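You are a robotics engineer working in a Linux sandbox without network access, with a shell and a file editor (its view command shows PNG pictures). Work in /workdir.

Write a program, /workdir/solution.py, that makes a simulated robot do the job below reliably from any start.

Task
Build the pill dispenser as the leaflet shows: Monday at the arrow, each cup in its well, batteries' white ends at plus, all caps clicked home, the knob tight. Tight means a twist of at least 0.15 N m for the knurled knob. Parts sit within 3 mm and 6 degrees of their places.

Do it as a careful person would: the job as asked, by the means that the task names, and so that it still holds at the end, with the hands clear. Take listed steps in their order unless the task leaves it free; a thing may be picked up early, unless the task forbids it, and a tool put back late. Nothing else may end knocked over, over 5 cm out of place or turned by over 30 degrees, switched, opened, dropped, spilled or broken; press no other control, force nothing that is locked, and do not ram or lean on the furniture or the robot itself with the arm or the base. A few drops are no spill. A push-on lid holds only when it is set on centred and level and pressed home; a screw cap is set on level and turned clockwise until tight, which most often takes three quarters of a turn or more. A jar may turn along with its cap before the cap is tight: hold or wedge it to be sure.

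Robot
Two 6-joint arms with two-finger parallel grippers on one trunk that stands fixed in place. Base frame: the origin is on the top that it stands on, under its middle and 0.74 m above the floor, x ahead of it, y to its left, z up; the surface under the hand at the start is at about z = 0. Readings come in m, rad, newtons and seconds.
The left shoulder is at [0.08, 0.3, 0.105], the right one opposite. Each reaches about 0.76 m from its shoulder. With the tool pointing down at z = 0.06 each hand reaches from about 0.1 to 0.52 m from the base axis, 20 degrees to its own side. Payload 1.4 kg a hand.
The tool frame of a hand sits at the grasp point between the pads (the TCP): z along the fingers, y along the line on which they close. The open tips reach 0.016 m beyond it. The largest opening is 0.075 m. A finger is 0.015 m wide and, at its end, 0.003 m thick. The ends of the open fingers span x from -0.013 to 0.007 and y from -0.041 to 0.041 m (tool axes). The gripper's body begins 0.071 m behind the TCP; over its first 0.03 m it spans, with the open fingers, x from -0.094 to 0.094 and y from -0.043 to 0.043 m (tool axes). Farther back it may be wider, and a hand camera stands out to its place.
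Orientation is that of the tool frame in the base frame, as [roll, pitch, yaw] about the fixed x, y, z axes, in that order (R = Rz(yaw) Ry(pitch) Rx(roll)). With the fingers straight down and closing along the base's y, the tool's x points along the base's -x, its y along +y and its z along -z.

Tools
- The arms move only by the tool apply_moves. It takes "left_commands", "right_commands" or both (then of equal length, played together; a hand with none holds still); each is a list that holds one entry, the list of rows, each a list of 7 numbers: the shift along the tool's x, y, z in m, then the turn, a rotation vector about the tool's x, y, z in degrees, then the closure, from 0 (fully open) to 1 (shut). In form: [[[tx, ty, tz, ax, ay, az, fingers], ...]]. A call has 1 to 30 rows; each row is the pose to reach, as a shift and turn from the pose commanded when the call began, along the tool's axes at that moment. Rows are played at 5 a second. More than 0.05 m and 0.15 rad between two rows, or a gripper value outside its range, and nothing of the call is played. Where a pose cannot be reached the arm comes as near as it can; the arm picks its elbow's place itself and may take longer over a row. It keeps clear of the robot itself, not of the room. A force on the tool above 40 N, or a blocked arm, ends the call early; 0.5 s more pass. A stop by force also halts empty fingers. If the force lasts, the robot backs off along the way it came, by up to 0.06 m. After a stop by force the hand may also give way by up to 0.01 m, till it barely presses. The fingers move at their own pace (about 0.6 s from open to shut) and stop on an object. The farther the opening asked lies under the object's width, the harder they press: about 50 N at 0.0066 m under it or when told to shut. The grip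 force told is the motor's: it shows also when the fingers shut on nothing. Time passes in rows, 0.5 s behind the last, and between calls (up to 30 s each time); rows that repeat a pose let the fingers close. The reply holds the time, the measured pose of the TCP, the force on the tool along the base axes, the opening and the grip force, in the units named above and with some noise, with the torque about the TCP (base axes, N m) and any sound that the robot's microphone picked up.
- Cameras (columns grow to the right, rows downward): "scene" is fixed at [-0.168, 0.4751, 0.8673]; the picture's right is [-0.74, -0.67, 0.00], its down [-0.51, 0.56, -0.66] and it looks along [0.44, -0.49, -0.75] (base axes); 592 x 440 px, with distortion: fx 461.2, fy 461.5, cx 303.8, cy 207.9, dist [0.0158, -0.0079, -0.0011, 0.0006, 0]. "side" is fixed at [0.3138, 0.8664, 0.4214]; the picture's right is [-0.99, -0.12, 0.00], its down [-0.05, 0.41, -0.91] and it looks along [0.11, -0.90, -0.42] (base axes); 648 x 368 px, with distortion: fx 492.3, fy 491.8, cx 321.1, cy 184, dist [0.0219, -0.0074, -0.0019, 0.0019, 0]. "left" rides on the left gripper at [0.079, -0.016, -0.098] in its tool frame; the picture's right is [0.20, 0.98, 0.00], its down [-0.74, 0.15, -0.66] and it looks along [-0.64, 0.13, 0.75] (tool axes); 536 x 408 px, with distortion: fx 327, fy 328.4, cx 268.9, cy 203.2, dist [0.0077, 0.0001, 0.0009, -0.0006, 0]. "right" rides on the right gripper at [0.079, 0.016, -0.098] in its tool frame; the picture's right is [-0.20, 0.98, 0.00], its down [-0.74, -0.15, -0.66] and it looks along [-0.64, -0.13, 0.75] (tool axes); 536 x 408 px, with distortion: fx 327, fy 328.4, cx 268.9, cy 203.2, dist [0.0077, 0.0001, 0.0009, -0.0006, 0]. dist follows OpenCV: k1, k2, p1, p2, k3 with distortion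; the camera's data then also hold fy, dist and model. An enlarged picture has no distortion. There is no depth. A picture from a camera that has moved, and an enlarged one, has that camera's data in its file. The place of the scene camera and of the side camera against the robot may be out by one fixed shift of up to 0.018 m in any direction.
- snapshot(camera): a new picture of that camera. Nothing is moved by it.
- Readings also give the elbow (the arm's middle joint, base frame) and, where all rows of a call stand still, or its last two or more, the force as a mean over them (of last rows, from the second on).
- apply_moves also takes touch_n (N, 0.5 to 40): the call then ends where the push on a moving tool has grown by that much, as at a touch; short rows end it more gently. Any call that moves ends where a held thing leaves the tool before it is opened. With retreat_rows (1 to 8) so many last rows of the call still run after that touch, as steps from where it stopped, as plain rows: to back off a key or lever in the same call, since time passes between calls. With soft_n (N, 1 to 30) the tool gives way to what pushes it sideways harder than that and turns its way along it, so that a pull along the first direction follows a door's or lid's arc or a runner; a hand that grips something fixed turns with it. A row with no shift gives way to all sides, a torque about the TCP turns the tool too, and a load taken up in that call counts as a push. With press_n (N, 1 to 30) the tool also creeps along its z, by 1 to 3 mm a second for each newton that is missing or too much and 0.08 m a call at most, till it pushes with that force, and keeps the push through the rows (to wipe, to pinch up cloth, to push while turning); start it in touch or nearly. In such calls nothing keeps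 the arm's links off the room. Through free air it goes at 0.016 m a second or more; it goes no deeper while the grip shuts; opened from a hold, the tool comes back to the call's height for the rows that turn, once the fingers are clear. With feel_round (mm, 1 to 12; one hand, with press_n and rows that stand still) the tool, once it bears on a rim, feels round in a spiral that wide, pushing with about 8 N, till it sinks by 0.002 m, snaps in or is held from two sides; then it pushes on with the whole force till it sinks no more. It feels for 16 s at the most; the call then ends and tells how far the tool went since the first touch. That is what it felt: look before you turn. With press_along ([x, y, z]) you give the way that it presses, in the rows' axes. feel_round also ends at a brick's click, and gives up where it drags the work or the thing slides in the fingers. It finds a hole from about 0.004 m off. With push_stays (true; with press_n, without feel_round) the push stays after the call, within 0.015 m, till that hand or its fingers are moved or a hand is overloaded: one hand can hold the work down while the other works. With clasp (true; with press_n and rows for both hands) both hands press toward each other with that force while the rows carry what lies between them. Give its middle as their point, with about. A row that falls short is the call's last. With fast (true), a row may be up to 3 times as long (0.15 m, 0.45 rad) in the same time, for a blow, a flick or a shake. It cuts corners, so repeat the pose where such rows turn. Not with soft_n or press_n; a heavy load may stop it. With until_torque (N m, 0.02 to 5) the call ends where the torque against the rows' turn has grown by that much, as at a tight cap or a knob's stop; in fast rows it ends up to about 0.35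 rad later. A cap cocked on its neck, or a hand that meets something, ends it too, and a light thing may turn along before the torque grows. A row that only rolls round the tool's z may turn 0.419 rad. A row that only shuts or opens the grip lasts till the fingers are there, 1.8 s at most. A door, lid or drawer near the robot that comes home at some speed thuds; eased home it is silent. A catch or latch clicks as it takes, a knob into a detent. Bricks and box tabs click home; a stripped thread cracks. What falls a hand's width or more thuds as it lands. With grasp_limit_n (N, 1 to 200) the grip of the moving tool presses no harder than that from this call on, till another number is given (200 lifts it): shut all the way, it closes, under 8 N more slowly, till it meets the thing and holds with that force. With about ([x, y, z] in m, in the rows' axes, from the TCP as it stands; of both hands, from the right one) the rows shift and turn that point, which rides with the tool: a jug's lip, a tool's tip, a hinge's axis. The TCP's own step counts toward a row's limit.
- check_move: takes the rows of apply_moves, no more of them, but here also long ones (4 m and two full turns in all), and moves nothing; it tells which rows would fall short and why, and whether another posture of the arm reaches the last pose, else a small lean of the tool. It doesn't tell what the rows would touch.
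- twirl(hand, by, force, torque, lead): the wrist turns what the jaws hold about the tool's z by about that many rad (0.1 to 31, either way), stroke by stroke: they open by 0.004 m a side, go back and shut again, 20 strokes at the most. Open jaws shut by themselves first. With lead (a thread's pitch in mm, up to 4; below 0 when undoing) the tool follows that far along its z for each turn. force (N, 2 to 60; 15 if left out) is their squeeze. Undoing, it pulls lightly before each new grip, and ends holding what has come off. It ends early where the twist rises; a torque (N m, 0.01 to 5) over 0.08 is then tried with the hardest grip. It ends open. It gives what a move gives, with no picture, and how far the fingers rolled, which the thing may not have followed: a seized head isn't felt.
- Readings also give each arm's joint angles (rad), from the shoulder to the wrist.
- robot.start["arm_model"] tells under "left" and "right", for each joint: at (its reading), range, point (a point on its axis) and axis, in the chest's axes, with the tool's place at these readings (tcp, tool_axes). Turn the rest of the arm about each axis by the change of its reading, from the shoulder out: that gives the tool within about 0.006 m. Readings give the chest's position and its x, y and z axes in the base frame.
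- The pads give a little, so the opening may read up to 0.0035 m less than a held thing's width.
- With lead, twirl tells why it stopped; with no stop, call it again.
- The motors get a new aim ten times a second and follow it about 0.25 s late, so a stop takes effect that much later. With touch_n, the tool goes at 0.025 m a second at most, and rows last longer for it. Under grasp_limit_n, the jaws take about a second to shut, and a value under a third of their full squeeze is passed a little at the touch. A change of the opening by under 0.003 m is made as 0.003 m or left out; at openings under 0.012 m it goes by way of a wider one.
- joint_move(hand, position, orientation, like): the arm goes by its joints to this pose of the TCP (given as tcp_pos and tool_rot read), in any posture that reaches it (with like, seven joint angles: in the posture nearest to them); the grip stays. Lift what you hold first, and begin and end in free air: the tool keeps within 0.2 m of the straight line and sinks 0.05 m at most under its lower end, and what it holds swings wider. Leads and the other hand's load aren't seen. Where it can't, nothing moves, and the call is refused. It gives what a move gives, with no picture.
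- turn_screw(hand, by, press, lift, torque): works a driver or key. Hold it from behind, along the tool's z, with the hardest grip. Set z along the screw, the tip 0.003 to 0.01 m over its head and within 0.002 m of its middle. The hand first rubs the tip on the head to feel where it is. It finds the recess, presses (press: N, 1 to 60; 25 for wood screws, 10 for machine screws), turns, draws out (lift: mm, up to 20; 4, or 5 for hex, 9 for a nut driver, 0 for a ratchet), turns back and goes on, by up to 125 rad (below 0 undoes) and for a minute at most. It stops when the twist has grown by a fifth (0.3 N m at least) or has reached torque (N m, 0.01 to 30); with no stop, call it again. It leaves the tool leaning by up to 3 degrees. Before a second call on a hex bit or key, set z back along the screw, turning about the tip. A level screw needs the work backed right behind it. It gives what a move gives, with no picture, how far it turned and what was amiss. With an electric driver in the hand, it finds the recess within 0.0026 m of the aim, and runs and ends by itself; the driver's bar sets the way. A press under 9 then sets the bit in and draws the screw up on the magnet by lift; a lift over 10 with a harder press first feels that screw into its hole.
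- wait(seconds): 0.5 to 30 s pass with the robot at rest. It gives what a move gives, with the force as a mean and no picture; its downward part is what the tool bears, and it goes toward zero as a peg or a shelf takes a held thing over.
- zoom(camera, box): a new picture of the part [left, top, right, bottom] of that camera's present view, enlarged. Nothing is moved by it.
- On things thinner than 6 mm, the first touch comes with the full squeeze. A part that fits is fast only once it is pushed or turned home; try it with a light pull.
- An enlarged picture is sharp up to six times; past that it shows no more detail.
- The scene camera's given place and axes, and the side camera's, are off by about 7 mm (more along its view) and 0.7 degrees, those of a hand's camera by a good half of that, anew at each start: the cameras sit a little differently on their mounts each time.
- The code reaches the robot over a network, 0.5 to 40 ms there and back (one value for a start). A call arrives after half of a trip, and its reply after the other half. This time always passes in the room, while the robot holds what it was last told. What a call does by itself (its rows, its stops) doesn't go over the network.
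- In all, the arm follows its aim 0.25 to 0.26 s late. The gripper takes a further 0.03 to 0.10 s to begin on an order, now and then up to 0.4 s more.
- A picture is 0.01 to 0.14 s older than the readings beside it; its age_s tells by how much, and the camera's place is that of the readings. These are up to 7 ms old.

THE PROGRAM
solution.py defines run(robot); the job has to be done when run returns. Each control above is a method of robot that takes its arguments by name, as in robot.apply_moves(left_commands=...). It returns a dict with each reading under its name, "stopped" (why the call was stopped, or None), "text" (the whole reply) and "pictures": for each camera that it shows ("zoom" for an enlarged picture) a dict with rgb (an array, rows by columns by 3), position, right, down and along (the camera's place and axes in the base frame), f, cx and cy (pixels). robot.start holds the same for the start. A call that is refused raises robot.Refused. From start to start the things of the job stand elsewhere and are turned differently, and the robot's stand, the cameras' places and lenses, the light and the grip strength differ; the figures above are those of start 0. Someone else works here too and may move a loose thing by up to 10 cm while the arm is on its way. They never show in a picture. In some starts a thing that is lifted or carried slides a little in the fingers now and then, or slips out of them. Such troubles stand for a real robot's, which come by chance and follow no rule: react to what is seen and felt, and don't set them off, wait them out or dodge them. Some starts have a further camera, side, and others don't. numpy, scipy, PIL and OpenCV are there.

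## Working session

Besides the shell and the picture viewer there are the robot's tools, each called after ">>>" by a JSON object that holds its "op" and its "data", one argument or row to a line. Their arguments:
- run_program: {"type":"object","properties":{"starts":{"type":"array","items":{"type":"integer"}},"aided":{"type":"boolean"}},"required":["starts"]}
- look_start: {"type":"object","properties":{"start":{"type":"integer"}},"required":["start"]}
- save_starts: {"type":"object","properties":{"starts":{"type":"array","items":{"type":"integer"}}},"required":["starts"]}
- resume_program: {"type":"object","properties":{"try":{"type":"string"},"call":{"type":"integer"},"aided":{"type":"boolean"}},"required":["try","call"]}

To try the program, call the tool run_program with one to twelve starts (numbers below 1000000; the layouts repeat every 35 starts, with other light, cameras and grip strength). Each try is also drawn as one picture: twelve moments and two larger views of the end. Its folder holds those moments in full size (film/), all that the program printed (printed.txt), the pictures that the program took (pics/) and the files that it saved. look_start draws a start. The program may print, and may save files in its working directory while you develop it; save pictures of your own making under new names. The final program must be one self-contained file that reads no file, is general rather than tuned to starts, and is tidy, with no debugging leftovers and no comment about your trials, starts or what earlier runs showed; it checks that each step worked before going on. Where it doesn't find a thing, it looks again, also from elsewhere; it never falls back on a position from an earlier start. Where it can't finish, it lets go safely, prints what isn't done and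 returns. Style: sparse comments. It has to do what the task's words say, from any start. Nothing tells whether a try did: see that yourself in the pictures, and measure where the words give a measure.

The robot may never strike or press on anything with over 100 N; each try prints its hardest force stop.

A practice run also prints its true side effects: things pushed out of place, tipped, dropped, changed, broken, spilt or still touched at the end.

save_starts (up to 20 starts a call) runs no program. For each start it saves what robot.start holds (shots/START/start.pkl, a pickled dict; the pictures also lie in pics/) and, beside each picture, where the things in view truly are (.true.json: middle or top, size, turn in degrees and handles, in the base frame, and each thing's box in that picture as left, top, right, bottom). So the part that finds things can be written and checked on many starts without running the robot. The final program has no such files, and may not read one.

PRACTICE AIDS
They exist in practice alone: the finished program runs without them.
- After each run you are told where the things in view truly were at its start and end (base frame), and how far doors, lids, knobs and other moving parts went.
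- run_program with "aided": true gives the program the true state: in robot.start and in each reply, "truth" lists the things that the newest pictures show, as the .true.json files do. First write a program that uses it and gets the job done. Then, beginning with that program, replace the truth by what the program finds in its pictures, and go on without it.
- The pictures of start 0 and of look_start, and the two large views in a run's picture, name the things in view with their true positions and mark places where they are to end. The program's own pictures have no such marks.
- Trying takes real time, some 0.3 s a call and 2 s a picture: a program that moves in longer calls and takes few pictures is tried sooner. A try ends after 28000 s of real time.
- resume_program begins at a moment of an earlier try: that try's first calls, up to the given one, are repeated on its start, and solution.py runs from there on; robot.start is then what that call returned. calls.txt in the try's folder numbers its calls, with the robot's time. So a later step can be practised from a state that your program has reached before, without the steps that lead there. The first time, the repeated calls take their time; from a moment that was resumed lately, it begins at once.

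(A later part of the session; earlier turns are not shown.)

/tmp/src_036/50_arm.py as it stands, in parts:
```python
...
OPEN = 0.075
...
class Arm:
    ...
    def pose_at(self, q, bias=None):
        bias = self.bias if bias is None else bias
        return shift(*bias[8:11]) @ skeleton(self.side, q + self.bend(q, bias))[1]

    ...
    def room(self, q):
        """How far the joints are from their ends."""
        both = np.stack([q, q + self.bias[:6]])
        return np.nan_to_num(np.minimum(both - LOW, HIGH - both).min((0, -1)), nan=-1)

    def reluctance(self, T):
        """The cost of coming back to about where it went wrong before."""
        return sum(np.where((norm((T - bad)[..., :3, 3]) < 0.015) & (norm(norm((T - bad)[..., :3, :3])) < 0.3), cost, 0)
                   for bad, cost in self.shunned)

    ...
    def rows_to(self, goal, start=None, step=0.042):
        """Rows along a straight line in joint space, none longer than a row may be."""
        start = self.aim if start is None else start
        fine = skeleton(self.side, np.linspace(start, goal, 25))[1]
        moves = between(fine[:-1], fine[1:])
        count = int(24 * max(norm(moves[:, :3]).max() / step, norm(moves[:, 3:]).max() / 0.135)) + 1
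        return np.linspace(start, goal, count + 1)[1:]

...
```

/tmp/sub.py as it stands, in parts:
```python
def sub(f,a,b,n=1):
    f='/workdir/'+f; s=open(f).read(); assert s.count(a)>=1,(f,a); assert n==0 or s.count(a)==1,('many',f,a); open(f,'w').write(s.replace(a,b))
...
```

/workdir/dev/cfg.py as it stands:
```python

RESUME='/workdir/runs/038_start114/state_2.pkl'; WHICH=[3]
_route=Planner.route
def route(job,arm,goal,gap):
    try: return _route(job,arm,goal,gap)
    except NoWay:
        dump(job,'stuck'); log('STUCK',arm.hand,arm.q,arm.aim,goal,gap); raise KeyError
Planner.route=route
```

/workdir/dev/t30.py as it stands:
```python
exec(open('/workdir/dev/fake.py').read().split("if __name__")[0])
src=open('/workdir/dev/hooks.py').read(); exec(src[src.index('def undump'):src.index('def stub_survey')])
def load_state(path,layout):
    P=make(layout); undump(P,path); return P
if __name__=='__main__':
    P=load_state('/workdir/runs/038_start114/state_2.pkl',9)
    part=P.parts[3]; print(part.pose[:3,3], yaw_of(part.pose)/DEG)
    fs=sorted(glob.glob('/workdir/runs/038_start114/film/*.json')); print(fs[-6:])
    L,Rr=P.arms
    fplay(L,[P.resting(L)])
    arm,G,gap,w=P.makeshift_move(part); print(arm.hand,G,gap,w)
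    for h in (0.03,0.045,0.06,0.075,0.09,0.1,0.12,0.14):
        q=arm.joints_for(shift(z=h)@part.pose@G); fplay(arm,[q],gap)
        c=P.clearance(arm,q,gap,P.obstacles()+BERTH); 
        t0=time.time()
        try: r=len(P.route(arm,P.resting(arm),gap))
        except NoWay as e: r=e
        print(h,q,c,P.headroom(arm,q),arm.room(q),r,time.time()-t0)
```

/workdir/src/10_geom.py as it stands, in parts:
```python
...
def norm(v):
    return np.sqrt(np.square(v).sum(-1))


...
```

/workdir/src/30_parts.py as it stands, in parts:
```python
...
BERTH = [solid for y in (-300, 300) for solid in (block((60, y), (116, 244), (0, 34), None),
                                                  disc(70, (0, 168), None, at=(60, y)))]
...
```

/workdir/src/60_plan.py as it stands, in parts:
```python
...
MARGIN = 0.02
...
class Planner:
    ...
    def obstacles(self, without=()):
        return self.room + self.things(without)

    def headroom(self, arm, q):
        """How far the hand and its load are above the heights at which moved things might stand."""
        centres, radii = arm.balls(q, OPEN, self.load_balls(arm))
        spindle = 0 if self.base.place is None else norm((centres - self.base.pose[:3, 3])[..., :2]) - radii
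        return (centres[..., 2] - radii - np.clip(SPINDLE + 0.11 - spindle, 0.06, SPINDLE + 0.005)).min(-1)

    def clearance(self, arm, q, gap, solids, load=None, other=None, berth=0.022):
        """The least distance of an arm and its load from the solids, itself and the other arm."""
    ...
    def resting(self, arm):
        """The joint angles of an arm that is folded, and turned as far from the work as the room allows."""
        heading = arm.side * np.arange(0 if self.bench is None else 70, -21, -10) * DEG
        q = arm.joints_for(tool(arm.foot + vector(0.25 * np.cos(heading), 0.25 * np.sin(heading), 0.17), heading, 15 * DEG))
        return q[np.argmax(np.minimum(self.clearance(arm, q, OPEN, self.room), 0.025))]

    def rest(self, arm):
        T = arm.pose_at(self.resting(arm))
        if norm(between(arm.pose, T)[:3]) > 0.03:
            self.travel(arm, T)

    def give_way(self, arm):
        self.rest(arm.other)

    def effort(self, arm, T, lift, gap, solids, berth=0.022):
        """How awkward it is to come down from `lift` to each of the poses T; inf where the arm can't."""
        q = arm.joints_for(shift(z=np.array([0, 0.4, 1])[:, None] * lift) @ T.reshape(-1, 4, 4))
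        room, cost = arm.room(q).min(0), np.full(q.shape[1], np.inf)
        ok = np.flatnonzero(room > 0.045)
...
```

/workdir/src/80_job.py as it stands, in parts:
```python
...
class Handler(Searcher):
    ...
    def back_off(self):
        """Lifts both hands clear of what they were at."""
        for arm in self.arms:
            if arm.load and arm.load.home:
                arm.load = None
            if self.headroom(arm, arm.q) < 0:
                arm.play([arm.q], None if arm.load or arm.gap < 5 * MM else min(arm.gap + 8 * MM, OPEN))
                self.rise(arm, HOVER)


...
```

```bash
cd /workdir; export OMP_NUM_THREADS=1 OPENBLAS_NUM_THREADS=1; head -12 runs/039_start114/log.txt | cut -c1-250; cat > dev/t31.py <<'EOF'
exec(open('/workdir/dev/t30.py').read().split("\nif __name__")[0])
P=load_state('/workdir/runs/039_start114/state_stuck.pkl',9)
L,arm=P.arms
print(arm.q,arm.aim,arm.pose,arm.shunned,L.q,P.resting(L),sep='\n')
goal=P.resting(arm); gap=arm.gap
ends=np.array([arm.aim,goal])
clear=partial(P.clearance,arm,gap=gap,solids=P.obstacles()+BERTH)
print(clear(ends),P.headroom(arm,ends),arm.room(ends))
q=arm.rows_to(goal,arm.aim,step=0.015)
away=arm.pose_at(q)[:,None,:3,3]-arm.pose_at(ends)[:,:3,3]
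print(np.c_[clear(q),np.minimum((clear(ends)+0.2*norm(away)).min(1),MARGIN)-0.003,P.headroom(arm,q),arm.reluctance(arm.pose_at(q))+0*q[:,0],arm.pose_at(q)[:,:3,3]][:14])
try: print(P.route(arm,goal,gap))
except NoWay as e: print(e)
EOF
python dev/t31.py
```

```text
## makeshift battery hatch right [  1.9  -1.3  22.3 |  6.9 10.0   0.0] yaw -1 (np.float64(0.075), 0.064) shunned 0 call 406
  catch up right 0.10 [ -0.7   2.0   5.2 |  1.1 -0.2   0.3]
  410 refit battery hatch 0.61 n 206 [  0.6  -1.4   5.4 |  0.0  0.3  -1.9]
   [415 check_move] right hand would fall short: row 1 (row 1: the arm would meet the robot's body; short by 0.006 m and 0.0 rad; no clear posture reaches the last pose from here; it does with the tool turned by [0.262, -0.017, -0.052] rad about the 
  416 lower False to 18.8 [ -0.0  -0.6  30.0 |  0.2 -0.0   0.2] [-0.4  0.   0.7]
!! Trouble('something is in the way') persist>fit_in>set_in>fetch>take_anyhow>grasp>approach call 416
== state stuck call 420 t 374
STUCK left [-1.28 -0.16  1.76  1.19  1.53 -0.06] [-1.29 -0.16  1.77  1.19  1.52 -0.06] [ 0.17 -0.21  1.81  1.2   1.54  0.  ] 0.0368
Traceback (most recent call last):
  File "solution.py", line 1815, in fetch
    arm, target, final = self.next_move(part)
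                         ~~~~~~~~~~~~~~^^^^^^
[1.5027 0.5531 1.244  1.1889 1.3939 1.579 ]
[1.5042 0.5405 1.2395 1.1912 1.3945 1.5823]
[[-0.985   0.0403 -0.1678  0.0287]
 [ 0.0188  0.9917  0.1274  0.1431]
 [ 0.1715  0.1223 -0.9776  0.1022]
 [ 0.      0.      0.      1.    ]]
[(array([[-0.9848,  0.0128, -0.1734,  0.0276],
       [-0.008 ,  0.9929,  0.1183,  0.1445],
       [ 0.1736,  0.1179, -0.9777,  0.0223],
       [ 0.    ,  0.    ,  0.    ,  1.    ]]), 0.5)]
[-1.2789 -0.1553  1.7642  1.1876  1.5258 -0.0567]
[ 0.1728 -0.207   1.8053  1.2002  1.5368  0.0022]
[-0.0033  0.034 ] [0.0267 0.0931] [0.3153 0.2798]
[[ 0.0054 -0.0034  0.0282  0.      0.0427  0.1418  0.1104]
 [ 0.016  -0.0004  0.0297  0.      0.0572  0.1394  0.1121]
 [ 0.028   0.0025  0.0312  0.      0.0714  0.1365  0.1138]
 [ 0.034   0.0054  0.0327  0.      0.0855  0.1332  0.1155]
 [ 0.034   0.0083  0.0341  0.      0.0994  0.1294  0.1171]
 [ 0.034   0.0112  0.0355  0.      0.1131  0.1251  0.1187]
 [ 0.034   0.014   0.0369  0.      0.1266  0.1204  0.1203]
 [ 0.034   0.0169  0.0383  0.      0.1398  0.1153  0.1219]
 [ 0.034   0.017   0.0397  0.      0.1528  0.1097  0.1234]
 [ 0.034   0.017   0.041   0.      0.1655  0.1037  0.1249]
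 [ 0.034   0.017   0.0424  0.      0.1779  0.0973  0.1264]
 [ 0.034   0.017   0.0437  0.      0.19    0.0905  0.1278]
 [ 0.034   0.017   0.0449  0.      0.2018  0.0833  0.1292]
 [ 0.034   0.017   0.0462  0.      0.2133  0.0758  0.1306]]
[array([-0.7157, -0.1659,  1.779 ,  1.2267,  1.5685,  0.0193])]
```

```bash
cd /workdir; cp -r src /tmp/src_038; python - <<'EOF'
exec(open('/workdir/dev/sub.py').read())
sub('src/60_plan.py',"return q[np.argmax(np.minimum(self.clearance(arm, q, OPEN, self.room), 0.025))]","return q[np.argmax(np.minimum(self.clearance(arm, q, OPEN, self.room, berth=-np.inf), 0.025))]")
sub('src/60_plan.py',"""    def give_way(self, arm):
        self.rest(arm.other)
""","""    def give_way(self, arm):
        try:
            self.rest(arm.other)
        except NoWay:
            self.rest(arm)
            self.rest(arm.other)
""")
sub('src/80_job.py',"""        for arm in self.arms:
            self.rest(arm)
""","""        for arm in self.arms:
            self.give_way(arm)
""")
EOF
printf "\nRESUME='/workdir/runs/038_start114/state_2.pkl'; WHICH=[3]\n" > dev/cfg.py; dev/build.sh truthmap hooks trace x9 cfg; cat src/70_watch.py
```

```text
# ---------------------------------------------------------------- looking

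class Watcher(Planner):
    """Keeps the places of things, and the arms' errors, up to date from pictures."""

    def __init__(self, robot):
        super().__init__(robot)
        self.marks = []  # (name, pose) of a large part for each spell in which it stood still
        self.sightings = []  # (arm, mark, joint angles, pose before the camera, doubt)

    def scenery(self, arm, part, raised=0.0):
        """What may hide a part from this arm's camera, if the arm has to reckon with the table as raised by so much."""
        held = [] if arm.load in (None, part) else placed(arm.load.solids, arm.pose @ arm.grip)
        return placed(self.things([part]), shift(z=raised)) + held + placed(LEAFLET, self.bench)

    def without_arms(self, view):
        for arm in self.arms:
            for centre, radius in zip(*arm.balls(arm.q, arm.gap)):
                if view.depth(centre) > 0.15:
                    view.hide(centre[None], 0.8 * radius)
        return view

    def learn(self):
        """Fits the arms' errors and the marks' poses to all sightings; returns how badly each one fits."""
        who, marks, q, seen, doubts = map(np.array, zip(*self.sightings))
        whiten = np.linalg.inv(np.linalg.cholesky(doubts))

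        def misses(x):
            poses, drifts = np.empty_like(seen), []
            for k, arm in enumerate(self.arms):
                bias = USUAL + SPREAD * x[17 * k:17 * k + 17]
                poses[who == k] = arm.pose_at(q[who == k], bias) @ arm.mount(bias) @ seen[who == k]
                drifts += list(arm.drift(bias) / (2.5 * MM))
            off = whiten @ between(flat(*x[34:].reshape(-1, 3)[marks].T), poses)[..., None]
            return np.r_[off.ravel(), x[:34], drifts]

        start = [(arm.bias - USUAL) / SPREAD for arm in self.arms] + [np.r_[T[:2, 3], yaw_of(T)] for _, T in self.marks]
        best = least_squares(misses, np.concatenate(start), method='lm', x_scale='jac', max_nfev=600)
        for k, arm in enumerate(self.arms):
            arm.bias = USUAL + SPREAD * best.x[17 * k:17 * k + 17]
        self.marks = [(name, flat(*x)) for (name, _), x in zip(self.marks, best.x[34:].reshape(-1, 3))]
        return norm(best.fun[:6 * len(q)].reshape(-1, 6))

    def note(self, arm, view, part, fit):
        """Takes a fit of a large part as a sighting; one that doesn't agree with the earlier ones starts a new spell."""
        spells = [k for k, (name, _) in enumerate(self.marks) if name == part.name]
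        doubt = fit.doubt + leeway(fit.T, view.hand, [0.4] * 3, [0.12] * 3)
        before = [a.bias for a in self.arms]
        for mark in spells[-1:] + [len(self.marks)]:
            marks = list(self.marks)
            self.marks += [(part.name, levelled(fit.T))] * (mark == len(marks))
            self.sightings.append((self.arms.index(arm), mark, view.q, inv(view.T) @ fit.T, doubt))
            if self.learn().max() < 6:
                part.place = self.marks[mark][1]
                return True
            self.sightings.pop()
            self.marks, self.arms[0].bias, self.arms[1].bias = marks, *before
        return False

    def calibrate(self, arm, mark):
        """Learns the errors of the arm's readings from several views of one large part; returns the views."""
        self.give_way(arm)
        views, good = [], 0
        while good < 6 and len(views) < 10:
            T, cost = self.viewpoints(arm, apply(mark.pose, mark.corners.mean(0)), (0.22, 0.28, 0.35, 0.45),
                                      (-15, 0, 10, 20, 30, 45, 60), (-20, 0, 20))
            if not len(T):
                return views
            cost += T[:, 2, 2] > -0.8
            if views:
                apart = norm((arm.joints_for(T)[:, None] - [view.q for view in views]) * [1, 1, 1, 1.5, 2, 0.7]).min(1)
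                cost -= 2 * np.minimum(apart, 1.2)
            self.travel(arm, T[cost.argmin()])
            picture = arm.view().picture
            if len(arm.finger_views) < 5:
                arm.find_fingers(picture)
            views.append(self.without_arms(arm.view_of(picture)))
            fit = self.relocate(arm, views[-1], mark, 0.07 if len(views) < 3 else 0.03)
            good += fit.score > 0.5 and self.note(arm, views[-1], mark, fit)
        if good < 4:
            raise Trouble(f'the {mark.name} is not seen well enough')
        return views

    @staticmethod
    def loose_fit(view, solids, T, around):
        """Fits a large model, with slack for an arm whose errors are not known yet."""
        doubt = leeway(T, view.T, [2] * 3, [5] * 3) + leeway(T, T, [20, 20, 10], [1, 1, 10])
        return Fit([view], solids, T, doubt, around, 8, Fit([view], solids, T, doubt, around, 14).T)

    def relocate(self, arm, view, part, reach):
        solids, around = self.whole(part), self.scenery(arm, part)
        starts = slide(view, solids, part.pose @ flat(0, 0, np.array([0, -8, 8]) * DEG), reach, around, 2)
        return max((self.loose_fit(view, solids, T, around) for _, T in starts), key=lambda fit: fit.score,
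                   default=Fit([], solids, part.pose, np.eye(6)))

    def refit(self, arm, views, part, guess, mm, degrees, height=0.2, lean=0.1):
        """Fits a part that stands on the table or in its seat, about as far off its guessed place as that."""
        solids, around, view = self.whole(part), self.scenery(arm, part, (guess - part.pose)[2, 3]), views[0]
        doubt = leeway(guess, view.hand, [0.6] * 3, [0.25] * 3) + leeway(guess, guess, [mm, mm, height], [lean, lean, degrees])
        starts = [guess]
        if mm > 2:
            turns = np.array([0, -1, 1])[:3 if degrees > 3 else 1] * degrees * DEG
            starts += [T for _, T in slide(view, solids, guess @ flat(0, 0, turns), 2.5 * mm * MM, around)]
        fits = [Fit(views, solids, guess, doubt, around, 12, start) for start in starts]
        return Fit(views, solids, guess, doubt, around, 6, max(fits, key=lambda fit: fit.score).T)

    def refit_grip(self, arm, view, mm, degrees):
        """Fits the held part in the hand."""
        part, around = arm.load, self.scenery(arm, arm.load)
        guess, pinch = view.hand @ arm.grip, view.hand @ shift(*PINCH)
        roll = degrees if part is self.washer else 0.3
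        doubt = leeway(guess, pinch, [mm, 0.3, mm], [roll, degrees, roll])
        doubt += leeway(guess, guess, [0] * 3, [0, 0, degrees if part.turns and not part.ways else 0.5])
        starts = [guess]
        if mm > 1:
            swung = pinch @ frame(ry(np.array([0, -1, 1, -2, 2]) * degrees * DEG)) @ inv(pinch) @ guess
            starts += [T for _, T in slide(view, part.solids, swung, 2.5 * mm * MM, around, 2)]
        fits = [Fit([view], part.solids, guess, doubt, around, 12, start) for start in starts]
        return Fit([view], part.solids, guess, doubt, around, 6, max(fits, key=lambda fit: fit.score).T)

    def sight_grip(self, arm, view):
        """Follows the held part in the fingers; a slide is believed only where the picture clearly shows it."""
        firm, slid = self.refit_grip(arm, view, 0.4, 0.5), self.refit_grip(arm, view, 3, 6)
        arm.grip = inv(view.hand) @ (slid if slid.score > max(firm.score + 0.15, 0.4) else firm).T

    def look_at(self, part):
        """A steep view of a part from a free hand."""
        middle, options = apply(part.pose, part.corners.mean(0)), []
        for arm in (arm for arm in self.arms if arm.load is None):
            T, cost = self.viewpoints(arm, middle, (0.22, 0.27, 0.33, 0.42), (-30, -15, 0, 15, 30), (-20, 0, 20))
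            options += [(cost[k] + 0.2 * self.random.random(), arm, T[k]) for k in np.argsort(cost)[:3]]
        for _, arm, T in sorted(options, key=lambda option: option[0]):
            try:
                self.give_way(arm)
                self.travel(arm, T, 0.004)
                return arm, self.without_arms(arm.view(part.hull(part.pose, 0.04)))
            except NoWay:
                continue
        raise NoWay('no view of the ' + part.name)

    def turn_cover(self, arm, view, T):
        """Fits the cover at about T; its yaw shows in its window and tab alone."""
        around = placed(self.cover.solids[:4], T) + self.scenery(arm, self.cover, (T - self.cover.pose)[2, 3])
        _, turned = slide(view, window_and_tab(), T @ flat(0, 0, np.arange(0, 360, 4) * DEG), 4 * MM, around)[0]
        return self.refit(arm, [view], self.cover, frame(turned[:3, :3], T[:3, 3]), 1.5, 3)

    def shows_bore(self, view, T):
        doubt = leeway(T, T, [0.7, 0.7, 0.3], [0.1] * 3)
        return Fit([view], UPTURNED_BORE, T, doubt, placed(self.knob.solids, T), 6).score > 0.55

    def inspect(self, part):
        """Fixes the place of a large part."""
        arm, view = self.look_at(part)
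        fit = self.relocate(arm, view, part, 0.045)
        if part is self.cover and fit.score > 0.25:
            fit = self.turn_cover(arm, view, fit.T)
        if fit.score < 0.33:
            raise Lost(part)
        part.place = levelled(fit.T, part.place[2, 3])
```

>>> {"op": "resume_program", "data": {
  "try": "038_start114",
  "call": 402
}}

```text
start 114: the program ran to its end; ended at 484 s after 222 calls; force stops 0; side effects: none; picture: runs/040_start114/film.png
truly, at the start (base frame, m): dispenser base middle [0.36, -0.08, 0.05], turned -90.0 degrees; monday dose cup middle [0.356, -0.3, 0.016], turned 87.0 degrees; tuesday dose cup middle [0.172, -0.216, 0.016], turned 26.0 degrees; wednesday dose cup middle [0.231, -0.332, 0.016], turned -100.0 degrees; thursday dose cup middle [0.385, -0.236, 0.016], turned -119.0 degrees; friday dose cup middle [0.178, -0.279, 0.016], turned -142.0 degrees; saturday dose cup middle [0.201, -0.402, 0.016], turned 92.0 degrees; sunday dose cup middle [0.301, -0.261, 0.016], turned -84.0 degrees; cup wheel middle [0.415, 0.145, 0.015], turned -50.0 degrees; dispenser cover middle [0.494, -0.408, 0.029], turned 11.0 degrees; cover washer middle [0.456, -0.222, 0.013], turned -67.0 degrees; dispenser battery middle [0.127, -0.185, 0.007], turned 86.0 degrees; dispenser battery middle [0.265, 0.209, 0.007], turned 87.0 degrees; battery hatch middle [0.025, 0.141, 0.011], turned 89.0 degrees; alarm lens middle [0.355, 0.353, 0.012], turned -156.0 degrees; window lid middle [0.137, 0.039, 0.012], turned 168.0 degrees
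truly, at the end (base frame, m): dispenser base middle [0.36, -0.08, 0.05], turned -90.0 degrees; monday dose cup middle [0.356, -0.3, 0.016], turned 87.0 degrees; tuesday dose cup middle [0.172, -0.216, 0.016], turned 26.0 degrees; wednesday dose cup middle [0.231, -0.332, 0.016], turned -100.0 degrees; thursday dose cup middle [0.385, -0.236, 0.016], turned -119.0 degrees; friday dose cup middle [0.178, -0.279, 0.016], turned -142.0 degrees; saturday dose cup middle [0.201, -0.402, 0.016], turned 92.0 degrees; sunday dose cup middle [0.301, -0.261, 0.016], turned -84.0 degrees; cup wheel middle [0.415, 0.145, 0.015], turned -50.0 degrees; dispenser cover middle [0.494, -0.408, 0.029], turned 11.0 degrees; cover washer middle [0.456, -0.222, 0.013], turned -67.0 degrees; battery hatch middle [0.264, -0.044, 0.038], turned -90.0 degrees; alarm lens middle [0.278, -0.13, 0.04], turned 43.0 degrees; window lid middle [0.137, 0.039, 0.012], turned 168.0 degrees; knurled knob middle [0.541, 0.314, 0.01], turned 158.0 degrees; new walker wheel middle [0.255, 0.52, 0.017], turned -90.0 degrees
```

```bash
cd /workdir; cut -c1-230 runs/040_start114/log.txt | head -70; for s in 105 109 111 112; do echo "=== $s"; grep -n -B6 -A3 "^!!" runs/038_start$s/log.txt | cut -c1-200; done | head -150
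```

```text
## makeshift battery hatch right [  1.9  -1.3  22.3 |  6.9 10.0   0.0] yaw -1 (np.float64(0.075), 0.064) shunned 0 call 406
  catch up right 0.10 [ -0.5   2.8   4.0 |  1.1 -0.2   0.1]
  410 refit battery hatch 0.64 n 206 [  0.4  -1.5   5.3 |  0.0  0.3  -1.9]
   [415 check_move] right hand would fall short: row 1 (row 1: the arm would meet the robot's body; short by 0.007 m and 0.0 rad; no clear posture reaches the last pose from here; it does with the tool turned by [0.262, -0.017, -0
  416 lower False to 18.8 [  0.3  -0.3  28.8 | -0.0 -0.1   0.1] [ 0.1 -0.3  1.3]
!! Trouble('something is in the way') persist>fit_in>set_in>fetch>take_anyhow>grasp>approach call 416
   [421 check_move] right hand would fall short: row 20, 21, 22, 23, 24, 25, 26, 27 (row 20: the arm would meet the robot's body; short by 0.003 m and 0.017 rad; another posture of the arm reaches the last pose)
   [422 check_move] right hand would fall short: row 17, 18, 19, 20, 21, 22, 23, 24, 25, 26, 27, 28 (row 17: the arm would meet the robot's body; short by 0.005 m and 0.017 rad; no clear posture reaches the last pose from here; it
   [423 check_move] right hand would fall short: row 17, 18, 19, 20, 21, 22, 23, 24, 25, 26, 27, 28 (row 17: the arm would meet the robot's body; short by 0.005 m and 0.0 rad; no clear posture reaches the last pose from here; it d
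   [424 check_move] right hand would fall short: row 22, 23, 24, 25 (row 22: the arm would meet the robot's body; short by 0.005 m and 0.0 rad; another posture of the arm reaches the last pose)
   [425 check_move] right hand would fall short: row 15, 16, 17, 18, 19, 20, 21, 22, 23, 24, 25, 26, 27, 28 (row 15: the arm would meet the robot's body; short by 0.003 m and 0.017 rad; no clear posture reaches the last pose from 
   [426 check_move] right hand would fall short: row 15, 16, 17, 18, 19, 20, 21, 22, 23, 24, 25, 26, 27, 28 (row 15: the arm would meet the robot's body; short by 0.004 m and 0.0 rad; no clear posture reaches the last pose from he
   [427 check_move] right hand would fall short: row 16, 17, 18, 19, 20, 21, 22, 23, 24, 25, 26, 27, 28 (row 16: the arm would meet the robot's body; short by 0.004 m and 0.017 rad; no clear posture reaches the last pose from here
   [428 check_move] right hand would fall short: row 17, 18, 19, 20, 21, 22, 23, 24, 25, 26, 27, 28 (row 17: the arm would meet the robot's body; short by 0.004 m and 0.017 rad; another posture of the arm reaches the last pose)
   [429 check_move] right hand would fall short: row 15, 16, 17, 18, 19, 20, 21, 22, 23, 24, 25, 26, 27, 28 (row 15: the arm would meet the robot's body; short by 0.003 m and 0.017 rad; no clear posture reaches the last pose from 
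   [430 check_move] right hand would fall short: row 21, 22, 23, 24, 25, 26 (row 21: the arm would meet the robot's body; short by 0.004 m and 0.0 rad; another posture of the arm reaches the last pose)
   [431 check_move] right hand would fall short: row 21, 22, 23, 24, 25, 26, 27 (row 21: the arm would meet the robot's body; short by 0.011 m and 0.0 rad; another posture of the arm reaches the last pose)
   [432 check_move] right hand would fall short: row 22, 23, 24, 25, 26 (row 22: the arm would meet the robot's body; short by 0.013 m and 0.0 rad; another posture of the arm reaches the last pose)
   [433 check_move] right hand would fall short: row 15, 16, 17, 18, 19, 20, 21, 22, 23, 24, 25, 26, 27, 28 (row 15: the arm would meet the robot's body; short by 0.004 m and 0.017 rad; no clear posture reaches the last pose from 
   [434 check_move] right hand would fall short: row 8, 9, 10, 11, 12, 13, 14, 15, 16, 17, 18, 19, 20, 21, 22, 23, 24, 25, 26, 27, 28 (row 8: the arm would meet the robot's body; short by 0.004 m and 0.122 rad; another posture of 
   [435 check_move] right hand would fall short: row 20, 21, 22, 23, 24, 25, 26 (row 20: the arm would meet the robot's body; short by 0.003 m and 0.07 rad; another posture of the arm reaches the last pose)
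   [436 check_move] right hand would fall short: row 21, 22, 23, 24, 25, 26 (row 21: the arm would meet the robot's body; short by 0.004 m and 0.0 rad; another posture of the arm reaches the last pose)
   [437 check_move] right hand would fall short: row 18, 19, 20, 21, 22, 23, 24, 25, 26, 27, 28 (row 18: the arm would meet the robot's body; short by 0.006 m and 0.035 rad; no clear posture reaches the last pose from here; it doe
   [438 check_move] right hand would fall short: row 22, 23, 24, 25 (row 22: the arm would meet the robot's body; short by 0.01 m and 0.0 rad; another posture of the arm reaches the last pose)
   [439 check_move] right hand would fall short: row 20, 21, 22, 23, 24, 25, 26, 27 (row 20: the arm would meet the robot's body; short by 0.005 m and 0.105 rad; another posture of the arm reaches the last pose)
   [440 check_move] right hand would fall short: row 19, 20, 21, 22, 23, 24, 25, 26, 27 (row 19: the arm would meet the robot's body; short by 0.005 m and 0.035 rad; another posture of the arm reaches the last pose)
   [441 check_move] right hand would fall short: row 20, 21, 22, 23, 24, 25, 26, 27 (row 20: the arm would meet the robot's body; short by 0.005 m and 0.105 rad; another posture of the arm reaches the last pose)
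   [442 check_move] right hand would fall short: row 21, 22, 23, 24, 25, 26 (row 21: the arm would meet the robot's body; short by 0.006 m and 0.0 rad; another posture of the arm reaches the last pose)
   [443 check_move] right hand would fall short: row 21, 22, 23, 24, 25, 26 (row 21: the arm would meet the robot's body; short by 0.01 m and 0.0 rad; another posture of the arm reaches the last pose)
   [444 check_move] right hand would fall short: row 15, 16, 17, 18, 19, 20, 21, 22, 23, 24, 25, 26, 27, 28 (row 15: the arm would meet the robot's body; short by 0.004 m and 0.017 rad; no clear posture reaches the last pose from 
   [445 check_move] right hand would fall short: row 19, 20, 21, 22, 23, 24, 25, 26, 27 (row 19: the arm would meet the robot's body; short by 0.004 m and 0.017 rad; another posture of the arm reaches the last pose)
   [446 check_move] right hand would fall short: row 20, 21, 22, 23, 24, 25, 26 (row 20: the arm would meet the robot's body; short by 0.003 m and 0.07 rad; another posture of the arm reaches the last pose)
   [447 check_move] right hand would fall short: row 20, 21, 22, 23, 24, 25, 26, 27 (row 20: the arm would meet the robot's body; short by 0.004 m and 0.017 rad; another posture of the arm reaches the last pose)
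   [448 check_move] right hand would fall short: row 15, 16, 17, 18, 19, 20, 21, 22, 23, 24, 25, 26, 27, 28 (row 15: the arm would meet the robot's body; short by 0.003 m and 0.017 rad; no clear posture reaches the last pose from 
   [449 check_move] right hand would fall short: row 8, 9, 10, 11, 12, 13, 14, 15, 16, 17, 18, 19, 20, 21, 22, 23, 24, 25, 26, 27, 28 (row 8: the arm would meet the robot's body; short by 0.004 m and 0.122 rad; another posture of 
   [450 check_move] right hand would fall short: row 21, 22, 23, 24, 25, 26 (row 21: the arm would meet the robot's body; short by 0.005 m and 0.0 rad; another posture of the arm reaches the last pose)
   [451 check_move] right hand would fall short: row 20, 21, 22, 23, 24, 25, 26, 27, 28 (row 20: the arm would meet the robot's body; short by 0.006 m and 0.035 rad; no clear posture reaches the last pose from here; it does with t
   [452 check_move] right hand would fall short: row 8, 9, 10, 11, 12, 13, 14, 15, 16, 17, 18, 19, 20, 21, 22, 23, 24, 25, 26, 27, 28 (row 8: the arm would meet the robot's body; short by 0.003 m and 0.105 rad; another posture of 
   [453 check_move] right hand would fall short: row 18, 19, 20, 21, 22, 23, 24, 25, 26, 27, 28 (row 18: the arm would meet the robot's body; short by 0.004 m and 0.017 rad; no clear posture reaches the last pose from here; it doe
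   [454 check_move] right hand would fall short: row 20, 21, 22, 23, 24, 25, 26, 27 (row 20: the arm would meet the robot's body; short by 0.006 m and 0.105 rad; another posture of the arm reaches the last pose)
   [455 check_move] right hand would fall short: row 23, 24, 25 (row 23: the arm would meet the robot's body; short by 0.011 m and 0.0 rad; another posture of the arm reaches the last pose)
   [456 check_move] right hand would fall short: row 21, 22, 23, 24, 25, 26, 27 (row 21: the arm would meet the robot's body; short by 0.01 m and 0.0 rad; another posture of the arm reaches the last pose)
   [457 check_move] right hand would fall short: row 21, 22, 23, 24, 25, 26, 27 (row 21: the arm would meet the robot's body; short by 0.01 m and 0.0 rad; another posture of the arm reaches the last pose)
   [458 check_move] right hand would fall short: row 21, 22, 23, 24, 25, 26 (row 21: the arm would meet the robot's body; short by 0.005 m and 0.0 rad; another posture of the arm reaches the last pose)
   [459 check_move] right hand would fall short: row 20, 21, 22, 23, 24, 25, 26, 27 (row 20: the arm would meet the robot's body; short by 0.006 m and 0.122 rad; another posture of the arm reaches the last pose)
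   [460 check_move] right hand would fall short: row 22, 23, 24, 25, 26 (row 22: the arm would meet the robot's body; short by 0.008 m and 0.0 rad; another posture of the arm reaches the last pose)
   [461 check_move] right hand would fall short: row 20, 21, 22, 23, 24, 25, 26 (row 20: the arm would meet the robot's body; short by 0.003 m and 0.07 rad; another posture of the arm reaches the last pose)
   [462 check_move] right hand would fall short: row 23, 24, 25 (row 23: the arm would meet the robot's body; short by 0.011 m and 0.0 rad; another posture of the arm reaches the last pose)
   [463 check_move] right hand would fall short: row 17, 18, 19, 20, 21, 22, 23, 24, 25, 26, 27, 28 (row 17: the arm would meet the robot's body; short by 0.005 m and 0.035 rad; no clear posture reaches the last pose from here; it
   [464 check_move] right hand would fall short: row 18, 19, 20, 21, 22, 23, 24, 25, 26, 27, 28 (row 18: the arm would meet the robot's body; short by 0.004 m and 0.035 rad; no clear posture reaches the last pose from here; it doe
   [465 check_move] right hand would fall short: row 16, 17, 18, 19, 20, 21, 22, 23, 24, 25, 26, 27, 28 (row 16: the arm would meet the robot's body; short by 0.004 m and 0.035 rad; no clear posture reaches the last pose from here
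   [469 check_move] left hand would fall short: row 18, 19, 20, 21, 22, 23, 24, 25, 26, 27, 28 (row 18: the arm would meet the robot's body; short by 0.014 m and 0.105 rad; another posture of the arm reaches the last pose)
   [470 check_move] left hand would fall short: row 18, 19, 20, 21, 22, 23, 24, 25, 26, 27, 28 (row 18: the arm would meet the robot's body; short by 0.019 m and 0.14 rad; another posture of the arm reaches the last pose)
## makeshift battery hatch left [  0.0   0.0  22.0 |  0.0  0.0   0.0] yaw 180 (np.float64(0.075), 0.064) shunned 2 call 471
  477 refit battery hatch 0.78 n 216 [ -2.3  -7.9   3.2 | -0.1  0.1  -0.2]
  485 lower True to 18.8 [ -0.3   0.7  17.8 | -0.1  0.1   0.1] [ 2.1  0.9 -0.7]
  486 refit battery hatch 0.82 n 262 [ -0.2   0.7  -0.1 | -0.1  0.1   0.2]
  492 lower True to 1.5 [ -0.2  -0.0   1.7 |  0.2  0.2   0.1] [-0.4  0.2  1.1]
  498 refit battery hatch 0.78 n 167 [  0.4   0.6  -0.2 | -0.0  0.3  -0.4]
  took: gap 64.0 grip vs plan [ -0.8  -0.6   1.2 | -0.0 -0.4   0.4]
  506 grip 0.50 n 198 [ -0.0   0.0   0.1 | -0.0 -0.2   0.1] gap 64.0
  506 grip loose 0.50 n 197 [ -0.1   0.1   0.2 | -0.1 -0.3   0.1] gap 64.0
  516 lower True to 10.0 [  0.4  -0.4   9.9 |  0.1 -0.1   0.0] [-1.  -0.5  1. ]
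  528 lower False to -12.5 [ -0.2   0.2  -1.5 | -0.0  0.1   0.0] [-0.9  0.5  3.9]
  put down at [0.27 0.08] call 533
## battery hatch right tilt 12 shunned 46 final True call 538 t 438 real 187 cpu 20
  542 refit battery hatch 0.72 n 244 [  1.6   0.1   1.4 |  0.1  0.2   0.0]
  552 lower True to 18.8 [ -0.2   0.2  20.0 |  0.0 -0.0   0.1] [1.6 3.1 1. ]
  553 refit battery hatch 0.66 n 250 [ -0.9   1.1   0.5 |  0.2  0.3   0.3]
  559 lower True to 1.5 [ -0.3  -0.4   1.6 |  0.1  0.0  -0.2] [ 0.2 -0.1  1.8]
=== 105
315-   [1016 check_move] right hand would fall short: row 27, 28 (row 27: the arm would meet the robot's body; short by 0.007 m and 0.0 rad; no clear posture reaches the last pose from here; it does w
316-   [1017 check_move] right hand would fall short: row 27, 28 (row 27: the arm would meet the robot's body; short by 0.009 m and 0.0 rad; no clear posture reaches the last pose from here)
317-## Friday cup right tilt -28 shunned 4 final True call 1019 t 679 real 1661 cpu 139
318-  1023 refit Friday cup 0.94 n 84 [ -3.4   3.2   0.1 |  0.0  0.0   0.0]
319-   [1024 check_move] right hand would fall short: row 1 (row 1: the arm would meet the robot's body; short by 0.005 m and 0.0 rad; no clear posture reaches the last pose from here; it does with th
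320-  1025 lower False to 20.0 [  3.4  -5.6  52.4 | -0.4  0.0   0.8] [2.4 0.1 0.2]
321:!! Trouble('something is in the way') persist>fit_in>set_in>fetch>grasp>approach call 1025
322-   [1026 check_move] right hand would fall short: row 12, 13, 14, 15, 16, 17, 18, 19, 20, 21, 26, 27, 28 (row 12: the arm would meet the robot's body; short by 0.002 m and 0.052 rad; no clear post
323-   [1027 check_move] right hand would fall short: row 9, 10, 11, 12, 13, 14, 15, 16, 17, 18, 19, 20, 21, 26, 27, 28 (row 9: the arm would meet the robot's body; short by 0.002 m and 0.052 rad; no 
324-   [1028 check_move] right hand would fall short: row 28 (row 28: the arm would meet the robot's body; short by 0.004 m and 0.0 rad; no clear posture reaches the last pose from here; it does with 
325-## Friday cup right tilt -28 shunned 7 final True call 1029 t 691 real 1679 cpu 144
326-  1033 refit Friday cup 0.94 n 80 [ -0.1   0.1   0.0 |  0.0  0.0   0.0]
327-   [1034 check_move] right hand would fall short: row 1 (row 1: the arm would meet the robot's body; short by 0.004 m and 0.017 rad; no clear posture reaches the last pose from here; it does with 
328-  1035 lower False to 20.0 [  1.0  -4.1  52.4 | -0.4  0.0   0.7] [ 2.8 -0.5  0.8]
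329:!! Trouble('something is in the way') persist>fit_in>set_in>fetch>grasp>approach call 1035
330-## Friday cup right tilt -28 shunned 8 final True call 1037 t 698 real 1687 cpu 146
331-  1041 refit Friday cup 0.93 n 81 [ -0.1   0.2  -0.2 | -0.0 -0.0  -0.0]
332-   [1042 check_move] right hand would fall short: row 1 (row 1: the arm would meet the robot's body; short by 0.004 m and 0.017 rad; no clear posture reaches the last pose from here; it does with 
333-  1043 lower False to 20.0 [  1.3  -3.5  52.5 | -0.4  0.1   0.5] [ 0.4 -1.5  0.4]
334:!! Trouble('something is in the way') persist>fit_in>set_in>fetch>grasp>approach call 1043
335-## Friday cup right tilt -28 shunned 9 final True call 1045 t 702 real 1694 cpu 148
336-   [1046 check_move] right hand would fall short: row 1, 2 (row 1: the arm would meet the robot's body; short by 0.008 m and 0.0 rad; no clear posture reaches the last pose from here; it does with
337-   [1047 check_move] right hand would fall short: row 1, 2 (row 1: the arm would meet the robot's body; short by 0.008 m and 0.0 rad; no clear posture reaches the last pose from here; it does with
338-   [1048 check_move] right hand would fall short: row 1, 2 (row 1: the arm would meet the robot's body; short by 0.008 m and 0.0 rad; no clear posture reaches the last pose from here; it does with
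339-   [1049 check_move] right hand would fall short: row 1, 2 (row 1: the arm would meet the robot's body; short by 0.008 m and 0.0 rad; no clear posture reaches the last pose from here; it does with
340-   [1050 check_move] right hand would fall short: row 1, 2 (row 1: the arm would meet the robot's body; short by 0.008 m and 0.0 rad; no clear posture reaches the last pose from here; it does with
341:!! NoWay('no way past the robot itself') persist>fit_in>set_in>fetch>grasp>travel call 1050
342-## Friday cup right tilt -28 shunned 15 final True call 1052 t 702 real 1699 cpu 150
343-  1056 refit Friday cup 0.83 n 97 [  0.3  -0.2  -0.6 | -0.0 -0.0  -0.0]
344-  1064 lower True to 20.0 [  0.0  -0.1  18.6 |  0.0  0.1   0.1] [ 1.4 -2.6  0.9]
=== 109
55-  done 
56-== state 0 call 201 t 239
57-## makeshift battery left [ -3.7   0.7  18.4 | -3.5 -19.7  -0.0] yaw 170 (np.float64(0.06287182775090308), 0.049) shunned 0 call 202
58-  206 refit battery 0.81 n 152 [ -8.1  -7.7   0.3 | -0.0  0.0   2.7]
59-   [207 check_move] left hand would fall short: row 1 (row 1: the arm would meet the robot's body; short by 0.008 m and 0.035 rad; no clear posture reaches the last pose from here; it does with the
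60-  208 lower False to 16.2 [ 10.9   8.3  68.5 |  0.2 -0.6  -2.9] [ 0.9 -1.3  1. ]
61:!! Trouble('something is in the way') persist>fit_in>set_in>fetch>take_anyhow>grasp>approach call 208
62-   [212 check_move] right hand would fall short: row 24 (row 24: the arm would meet the robot's body; short by 0.018 m and 0.052 rad; another posture of the arm reaches the last pose)
63-## makeshift battery right [  2.2  22.6  17.7 | -33.8 12.3   0.0] yaw -110 (np.float64(0.030266131625857198), 0.014) shunned 1 call 213
64-  217 refit battery 0.00 n 0 [  0.0   0.0   0.0 |  0.0  0.0   0.0]
65:!! Trouble('the battery is hidden') persist>fit_in>set_in>fetch>take_anyhow>grasp>sight_part call 217
66-   [221 check_move] left hand would fall short: row 20, 21, 22, 23, 24, 25, 26, 27, 28 (row 20: the arm would meet the robot's body; short by 0.01 m and 0.035 rad; no clear posture reaches the last
67-   [222 check_move] left hand would fall short: row 20, 21, 22, 23, 25, 26, 27, 28 (row 20: the arm would meet the robot's body; short by 0.007 m and 0.017 rad; no clear posture reaches the last po
68-   [223 check_move] left hand would fall short: row 19, 20, 21, 22, 23, 24, 25, 26, 27, 28 (row 19: the arm would meet the robot's body; short by 0.004 m and 0.017 rad; no clear posture reaches the
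=== 111
43-    seen rel [ -0.7  -2.4  84.2 |  0.4 -0.3  -1.0] 
44-  255 lower True to 16.4 [ -0.3   0.9  16.3 |  0.2 -0.1  -0.0] [0.6 1.  1.4]
45-  257 grip 0.80 n 51 [  0.1  -0.0   0.2 |  0.0 -0.2   0.1] gap 13.1
46-  257 grip loose 0.89 n 51 [ -0.7  -0.1   0.7 | -0.0 -2.1  -0.1] gap 13.1
47-  257 refit base 0.78 n 761 [  0.0   0.9  -0.9 | -0.1  0.1  -0.1]
48-    seen rel [ -0.5  -0.2  16.9 |  0.5  0.1  -0.0] 
49:!! Trouble("the hand doesn't get to its place") persist>fit_in>set_in>insert>centre call 265
50-## battery right tilt 6 shunned 1 final True call 270 t 396 real 1052 cpu 140
51-  275 grip 0.81 n 46 [ -0.0  -0.1   0.0 |  0.0 -0.1   0.1] gap 13.1
52-  275 grip loose 0.85 n 46 [ -0.5  -0.1   0.2 | -0.0 -1.6  -0.1] gap 13.1
--
94-   [397 check_move] left hand would fall short: row 27, 28 (row 27: the arm would meet the robot's body; short by 0.015 m and 0.0 rad; no clear posture reaches the last pose from here; it does with
95-   [398 check_move] left hand would fall short: row 28 (row 28: the arm would meet the robot's body; short by 0.016 m and 0.0 rad; another posture of the arm reaches the last pose)
96-## alarm lens left tilt -20 shunned 2 final True call 400 t 459 real 1186 cpu 149
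97-  404 refit alarm lens 0.62 n 77 [ -1.1  -2.4   1.5 | -0.0  0.0   0.0]
98-   [405 check_move] left hand would fall short: row 1 (row 1: the arm would meet the robot's body; short by 0.003 m and 0.0 rad; no clear posture reaches the last pose from here; it does with the t
99-  406 lower False to 20.0 [  5.0   5.8  68.5 |  0.3 -0.4  -0.1] [0.3 0.  0.5]
100:!! Trouble('something is in the way') persist>fit_in>set_in>fetch>grasp>approach call 406
101-   [407 check_move] left hand would fall short: row 28 (row 28: the arm would meet the robot's body; short by 0.007 m and 0.0 rad; no clear posture reaches the last pose from here; it does with th
102-   [408 check_move] left hand would fall short: row 10, 11, 12, 13, 14, 15, 16, 17, 18, 19, 20, 21, 22, 23, 24, 25, 26, 27, 28 (row 10: the arm would meet the robot's body; short by 0.004 m and 0.
103-## alarm lens left tilt -28 shunned 5 final True call 410 t 466 real 1206 cpu 154
=== 112
97-   [242 check_move] right hand would fall short: row 21, 22, 23, 24, 25, 26, 27, 28 (row 21: the arm would meet the robot's body; short by 0.009 m and 0.0 rad; no clear posture reaches the last pos
98-   [243 check_move] right hand would fall short: row 20, 21, 22, 23, 24, 25, 26, 27, 28 (row 20: the arm would meet the robot's body; short by 0.019 m and 0.052 rad; no clear posture reaches the la
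99-## makeshift battery right [ -0.4 -20.9  21.3 | 23.6 -2.4  -0.0] yaw 52 (np.float64(0.03934489762477926), 0.014) shunned 42 call 244
100-  248 refit battery 0.59 n 160 [  3.5   1.8   1.1 |  0.1  0.0  -1.1]
101-   [253 check_move] right hand would fall short: row 2 (row 2: the arm would meet the robot's body; short by 0.005 m and 0.0 rad; no clear posture reaches the last pose from here; it does with the
102-  254 lower False to 16.2 [ -0.8   0.1  44.3 | -0.4 -0.0   0.2] [1.7 9.4 1.5]
103:!! Trouble('something is in the way') persist>fit_in>set_in>fetch>take_anyhow>grasp>approach call 254
104-   [262 check_move] left hand would fall short: row 21, 22, 23, 24, 25, 26, 27, 28 (row 21: the arm would meet the robot's body; short by 0.004 m and 0.0 rad; no clear posture reaches the last pos
105-   [263 check_move] left hand would fall short: row 20, 21, 22, 23, 24, 25, 26, 27, 28 (row 20: the arm would meet the robot's body; short by 0.005 m and 0.017 rad; no clear posture reaches the la
106-   [264 check_move] left hand would fall short: row 26, 27, 28 (row 26: the arm would meet the robot's body; short by 0.004 m and 0.0 rad; no clear posture reaches the last pose from here)
107-## makeshift battery left [  1.9  -0.3  18.4 |  1.7  9.8  -0.0] yaw -10 (np.float64(0.06287182775090308), 0.049) shunned 2 call 264
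108-  268 refit battery 0.74 n 153 [ -2.2  -4.8  -0.5 | -0.0  0.0  -0.3]
109-   [271 check_move] left hand would fall short: row 1, 2 (row 1: the arm would meet the robot's body; short by 0.01 m and 0.0 rad; no clear posture reaches the last pose from here; it does with th
110-  272 lower False to 16.2 [  0.4  -0.3  70.5 |  0.1 -0.4   0.1] [ 2.1 -0.7  0. ]
111:!! Trouble('something is in the way') persist>fit_in>set_in>fetch>take_anyhow>grasp>approach call 272
112-   [276 check_move] right hand would fall short: row 20, 21, 22, 23, 24, 25, 26, 27, 28 (row 20: the arm would meet the robot's body; short by 0.03 m and 0.052 rad; no clear posture reaches the la
113-   [277 check_move] right hand would fall short: row 20, 21, 22, 23, 24, 25, 26, 27, 28 (row 20: the arm would meet the robot's body; short by 0.019 m and 0.035 rad; no clear posture reaches the l
114-   [278 check_move] right hand would fall short: row 20, 21, 22, 23, 24, 25, 26, 27, 28 (row 20: the arm would meet the robot's body; short by 0.019 m and 0.035 rad; no clear posture reaches the l
--
136-## makeshift battery right [  3.3 -20.5  18.1 | 21.4 18.0  -0.0] yaw 130 (np.float64(0.03934489762477926), 0.014) shunned 67 call 300
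137-  catch up right 0.10 [ -3.5  -5.0   3.6 |  0.0 -0.0  -0.2]
138-  304 refit battery 0.76 n 152 [  1.9   3.0   3.8 | -0.0 -0.0   0.4]
139-  314 lower True to 16.2 [  0.2  -1.1  12.1 | -0.4 -0.1   0.1] [2.  7.  0.3]
140-  315 refit battery 0.48 n 169 [  3.3  -3.0   3.0 |  0.0 -0.0   0.1]
141-  319 lower True to 1.5 [  1.0   1.5   4.3 |  0.6 -0.1   0.2] [-0.3  0.3  1.9]
142:!! Trouble('missed the battery') persist>fit_in>set_in>fetch>take_anyhow>grasp>shut call 328
143-   [336 check_move] left hand would fall short: row 19, 20, 21, 22, 23, 24, 25, 26, 27, 28 (row 19: the arm would meet the robot's body; short by 0.017 m and 0.052 rad; no clear posture reaches th
144-   [337 check_move] left hand would fall short: row 19, 20, 21, 22, 23, 24, 25, 26, 27, 28 (row 19: the arm would meet the robot's body; short by 0.015 m and 0.035 rad; no clear posture reaches th
145-   [338 check_move] left hand would fall short: row 20, 21, 22, 23, 24, 25, 26, 27, 28 (row 20: the arm would meet the robot's body; short by 0.014 m and 0.035 rad; no clear posture reaches the la
--
312-    seen rel [  3.1   0.2  69.5 |  0.7 -0.0  -0.5] 
313-  847 lower True to 13.0 [ -0.4   0.5  15.6 |  0.2  0.1   0.1] [9.  4.7 0.9]
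314-  849 grip 0.51 n 84 [  0.0  -0.0   0.0 | -0.0 -0.0  -0.0] gap 29.0
315-  849 grip loose 0.53 n 80 [ -0.8  -0.0  -0.2 | -0.0 -1.8  -0.0] gap 29.0
316-  849 refit cup wheel 0.72 n 537 [  0.6   0.0   1.2 |  0.1 -0.1  -0.1]
317-    seen rel [ -1.1  -0.7  14.3 |  0.0  0.2   0.1] 
318:!! Trouble("the hand doesn't get to its place") persist>fit_in>set_in>insert>centre call 857
319-## Wednesday cup right tilt -20 shunned 1 final True call 862 t 538 real 1417 cpu 120
320-  869 grip 0.58 n 90 [ -0.0   0.1   0.3 |  0.0  0.2   0.0] gap 29.0
321-  869 grip loose 0.62 n 92 [  0.2   0.1   0.7 | -0.0  1.3  -0.0] gap 29.0
```

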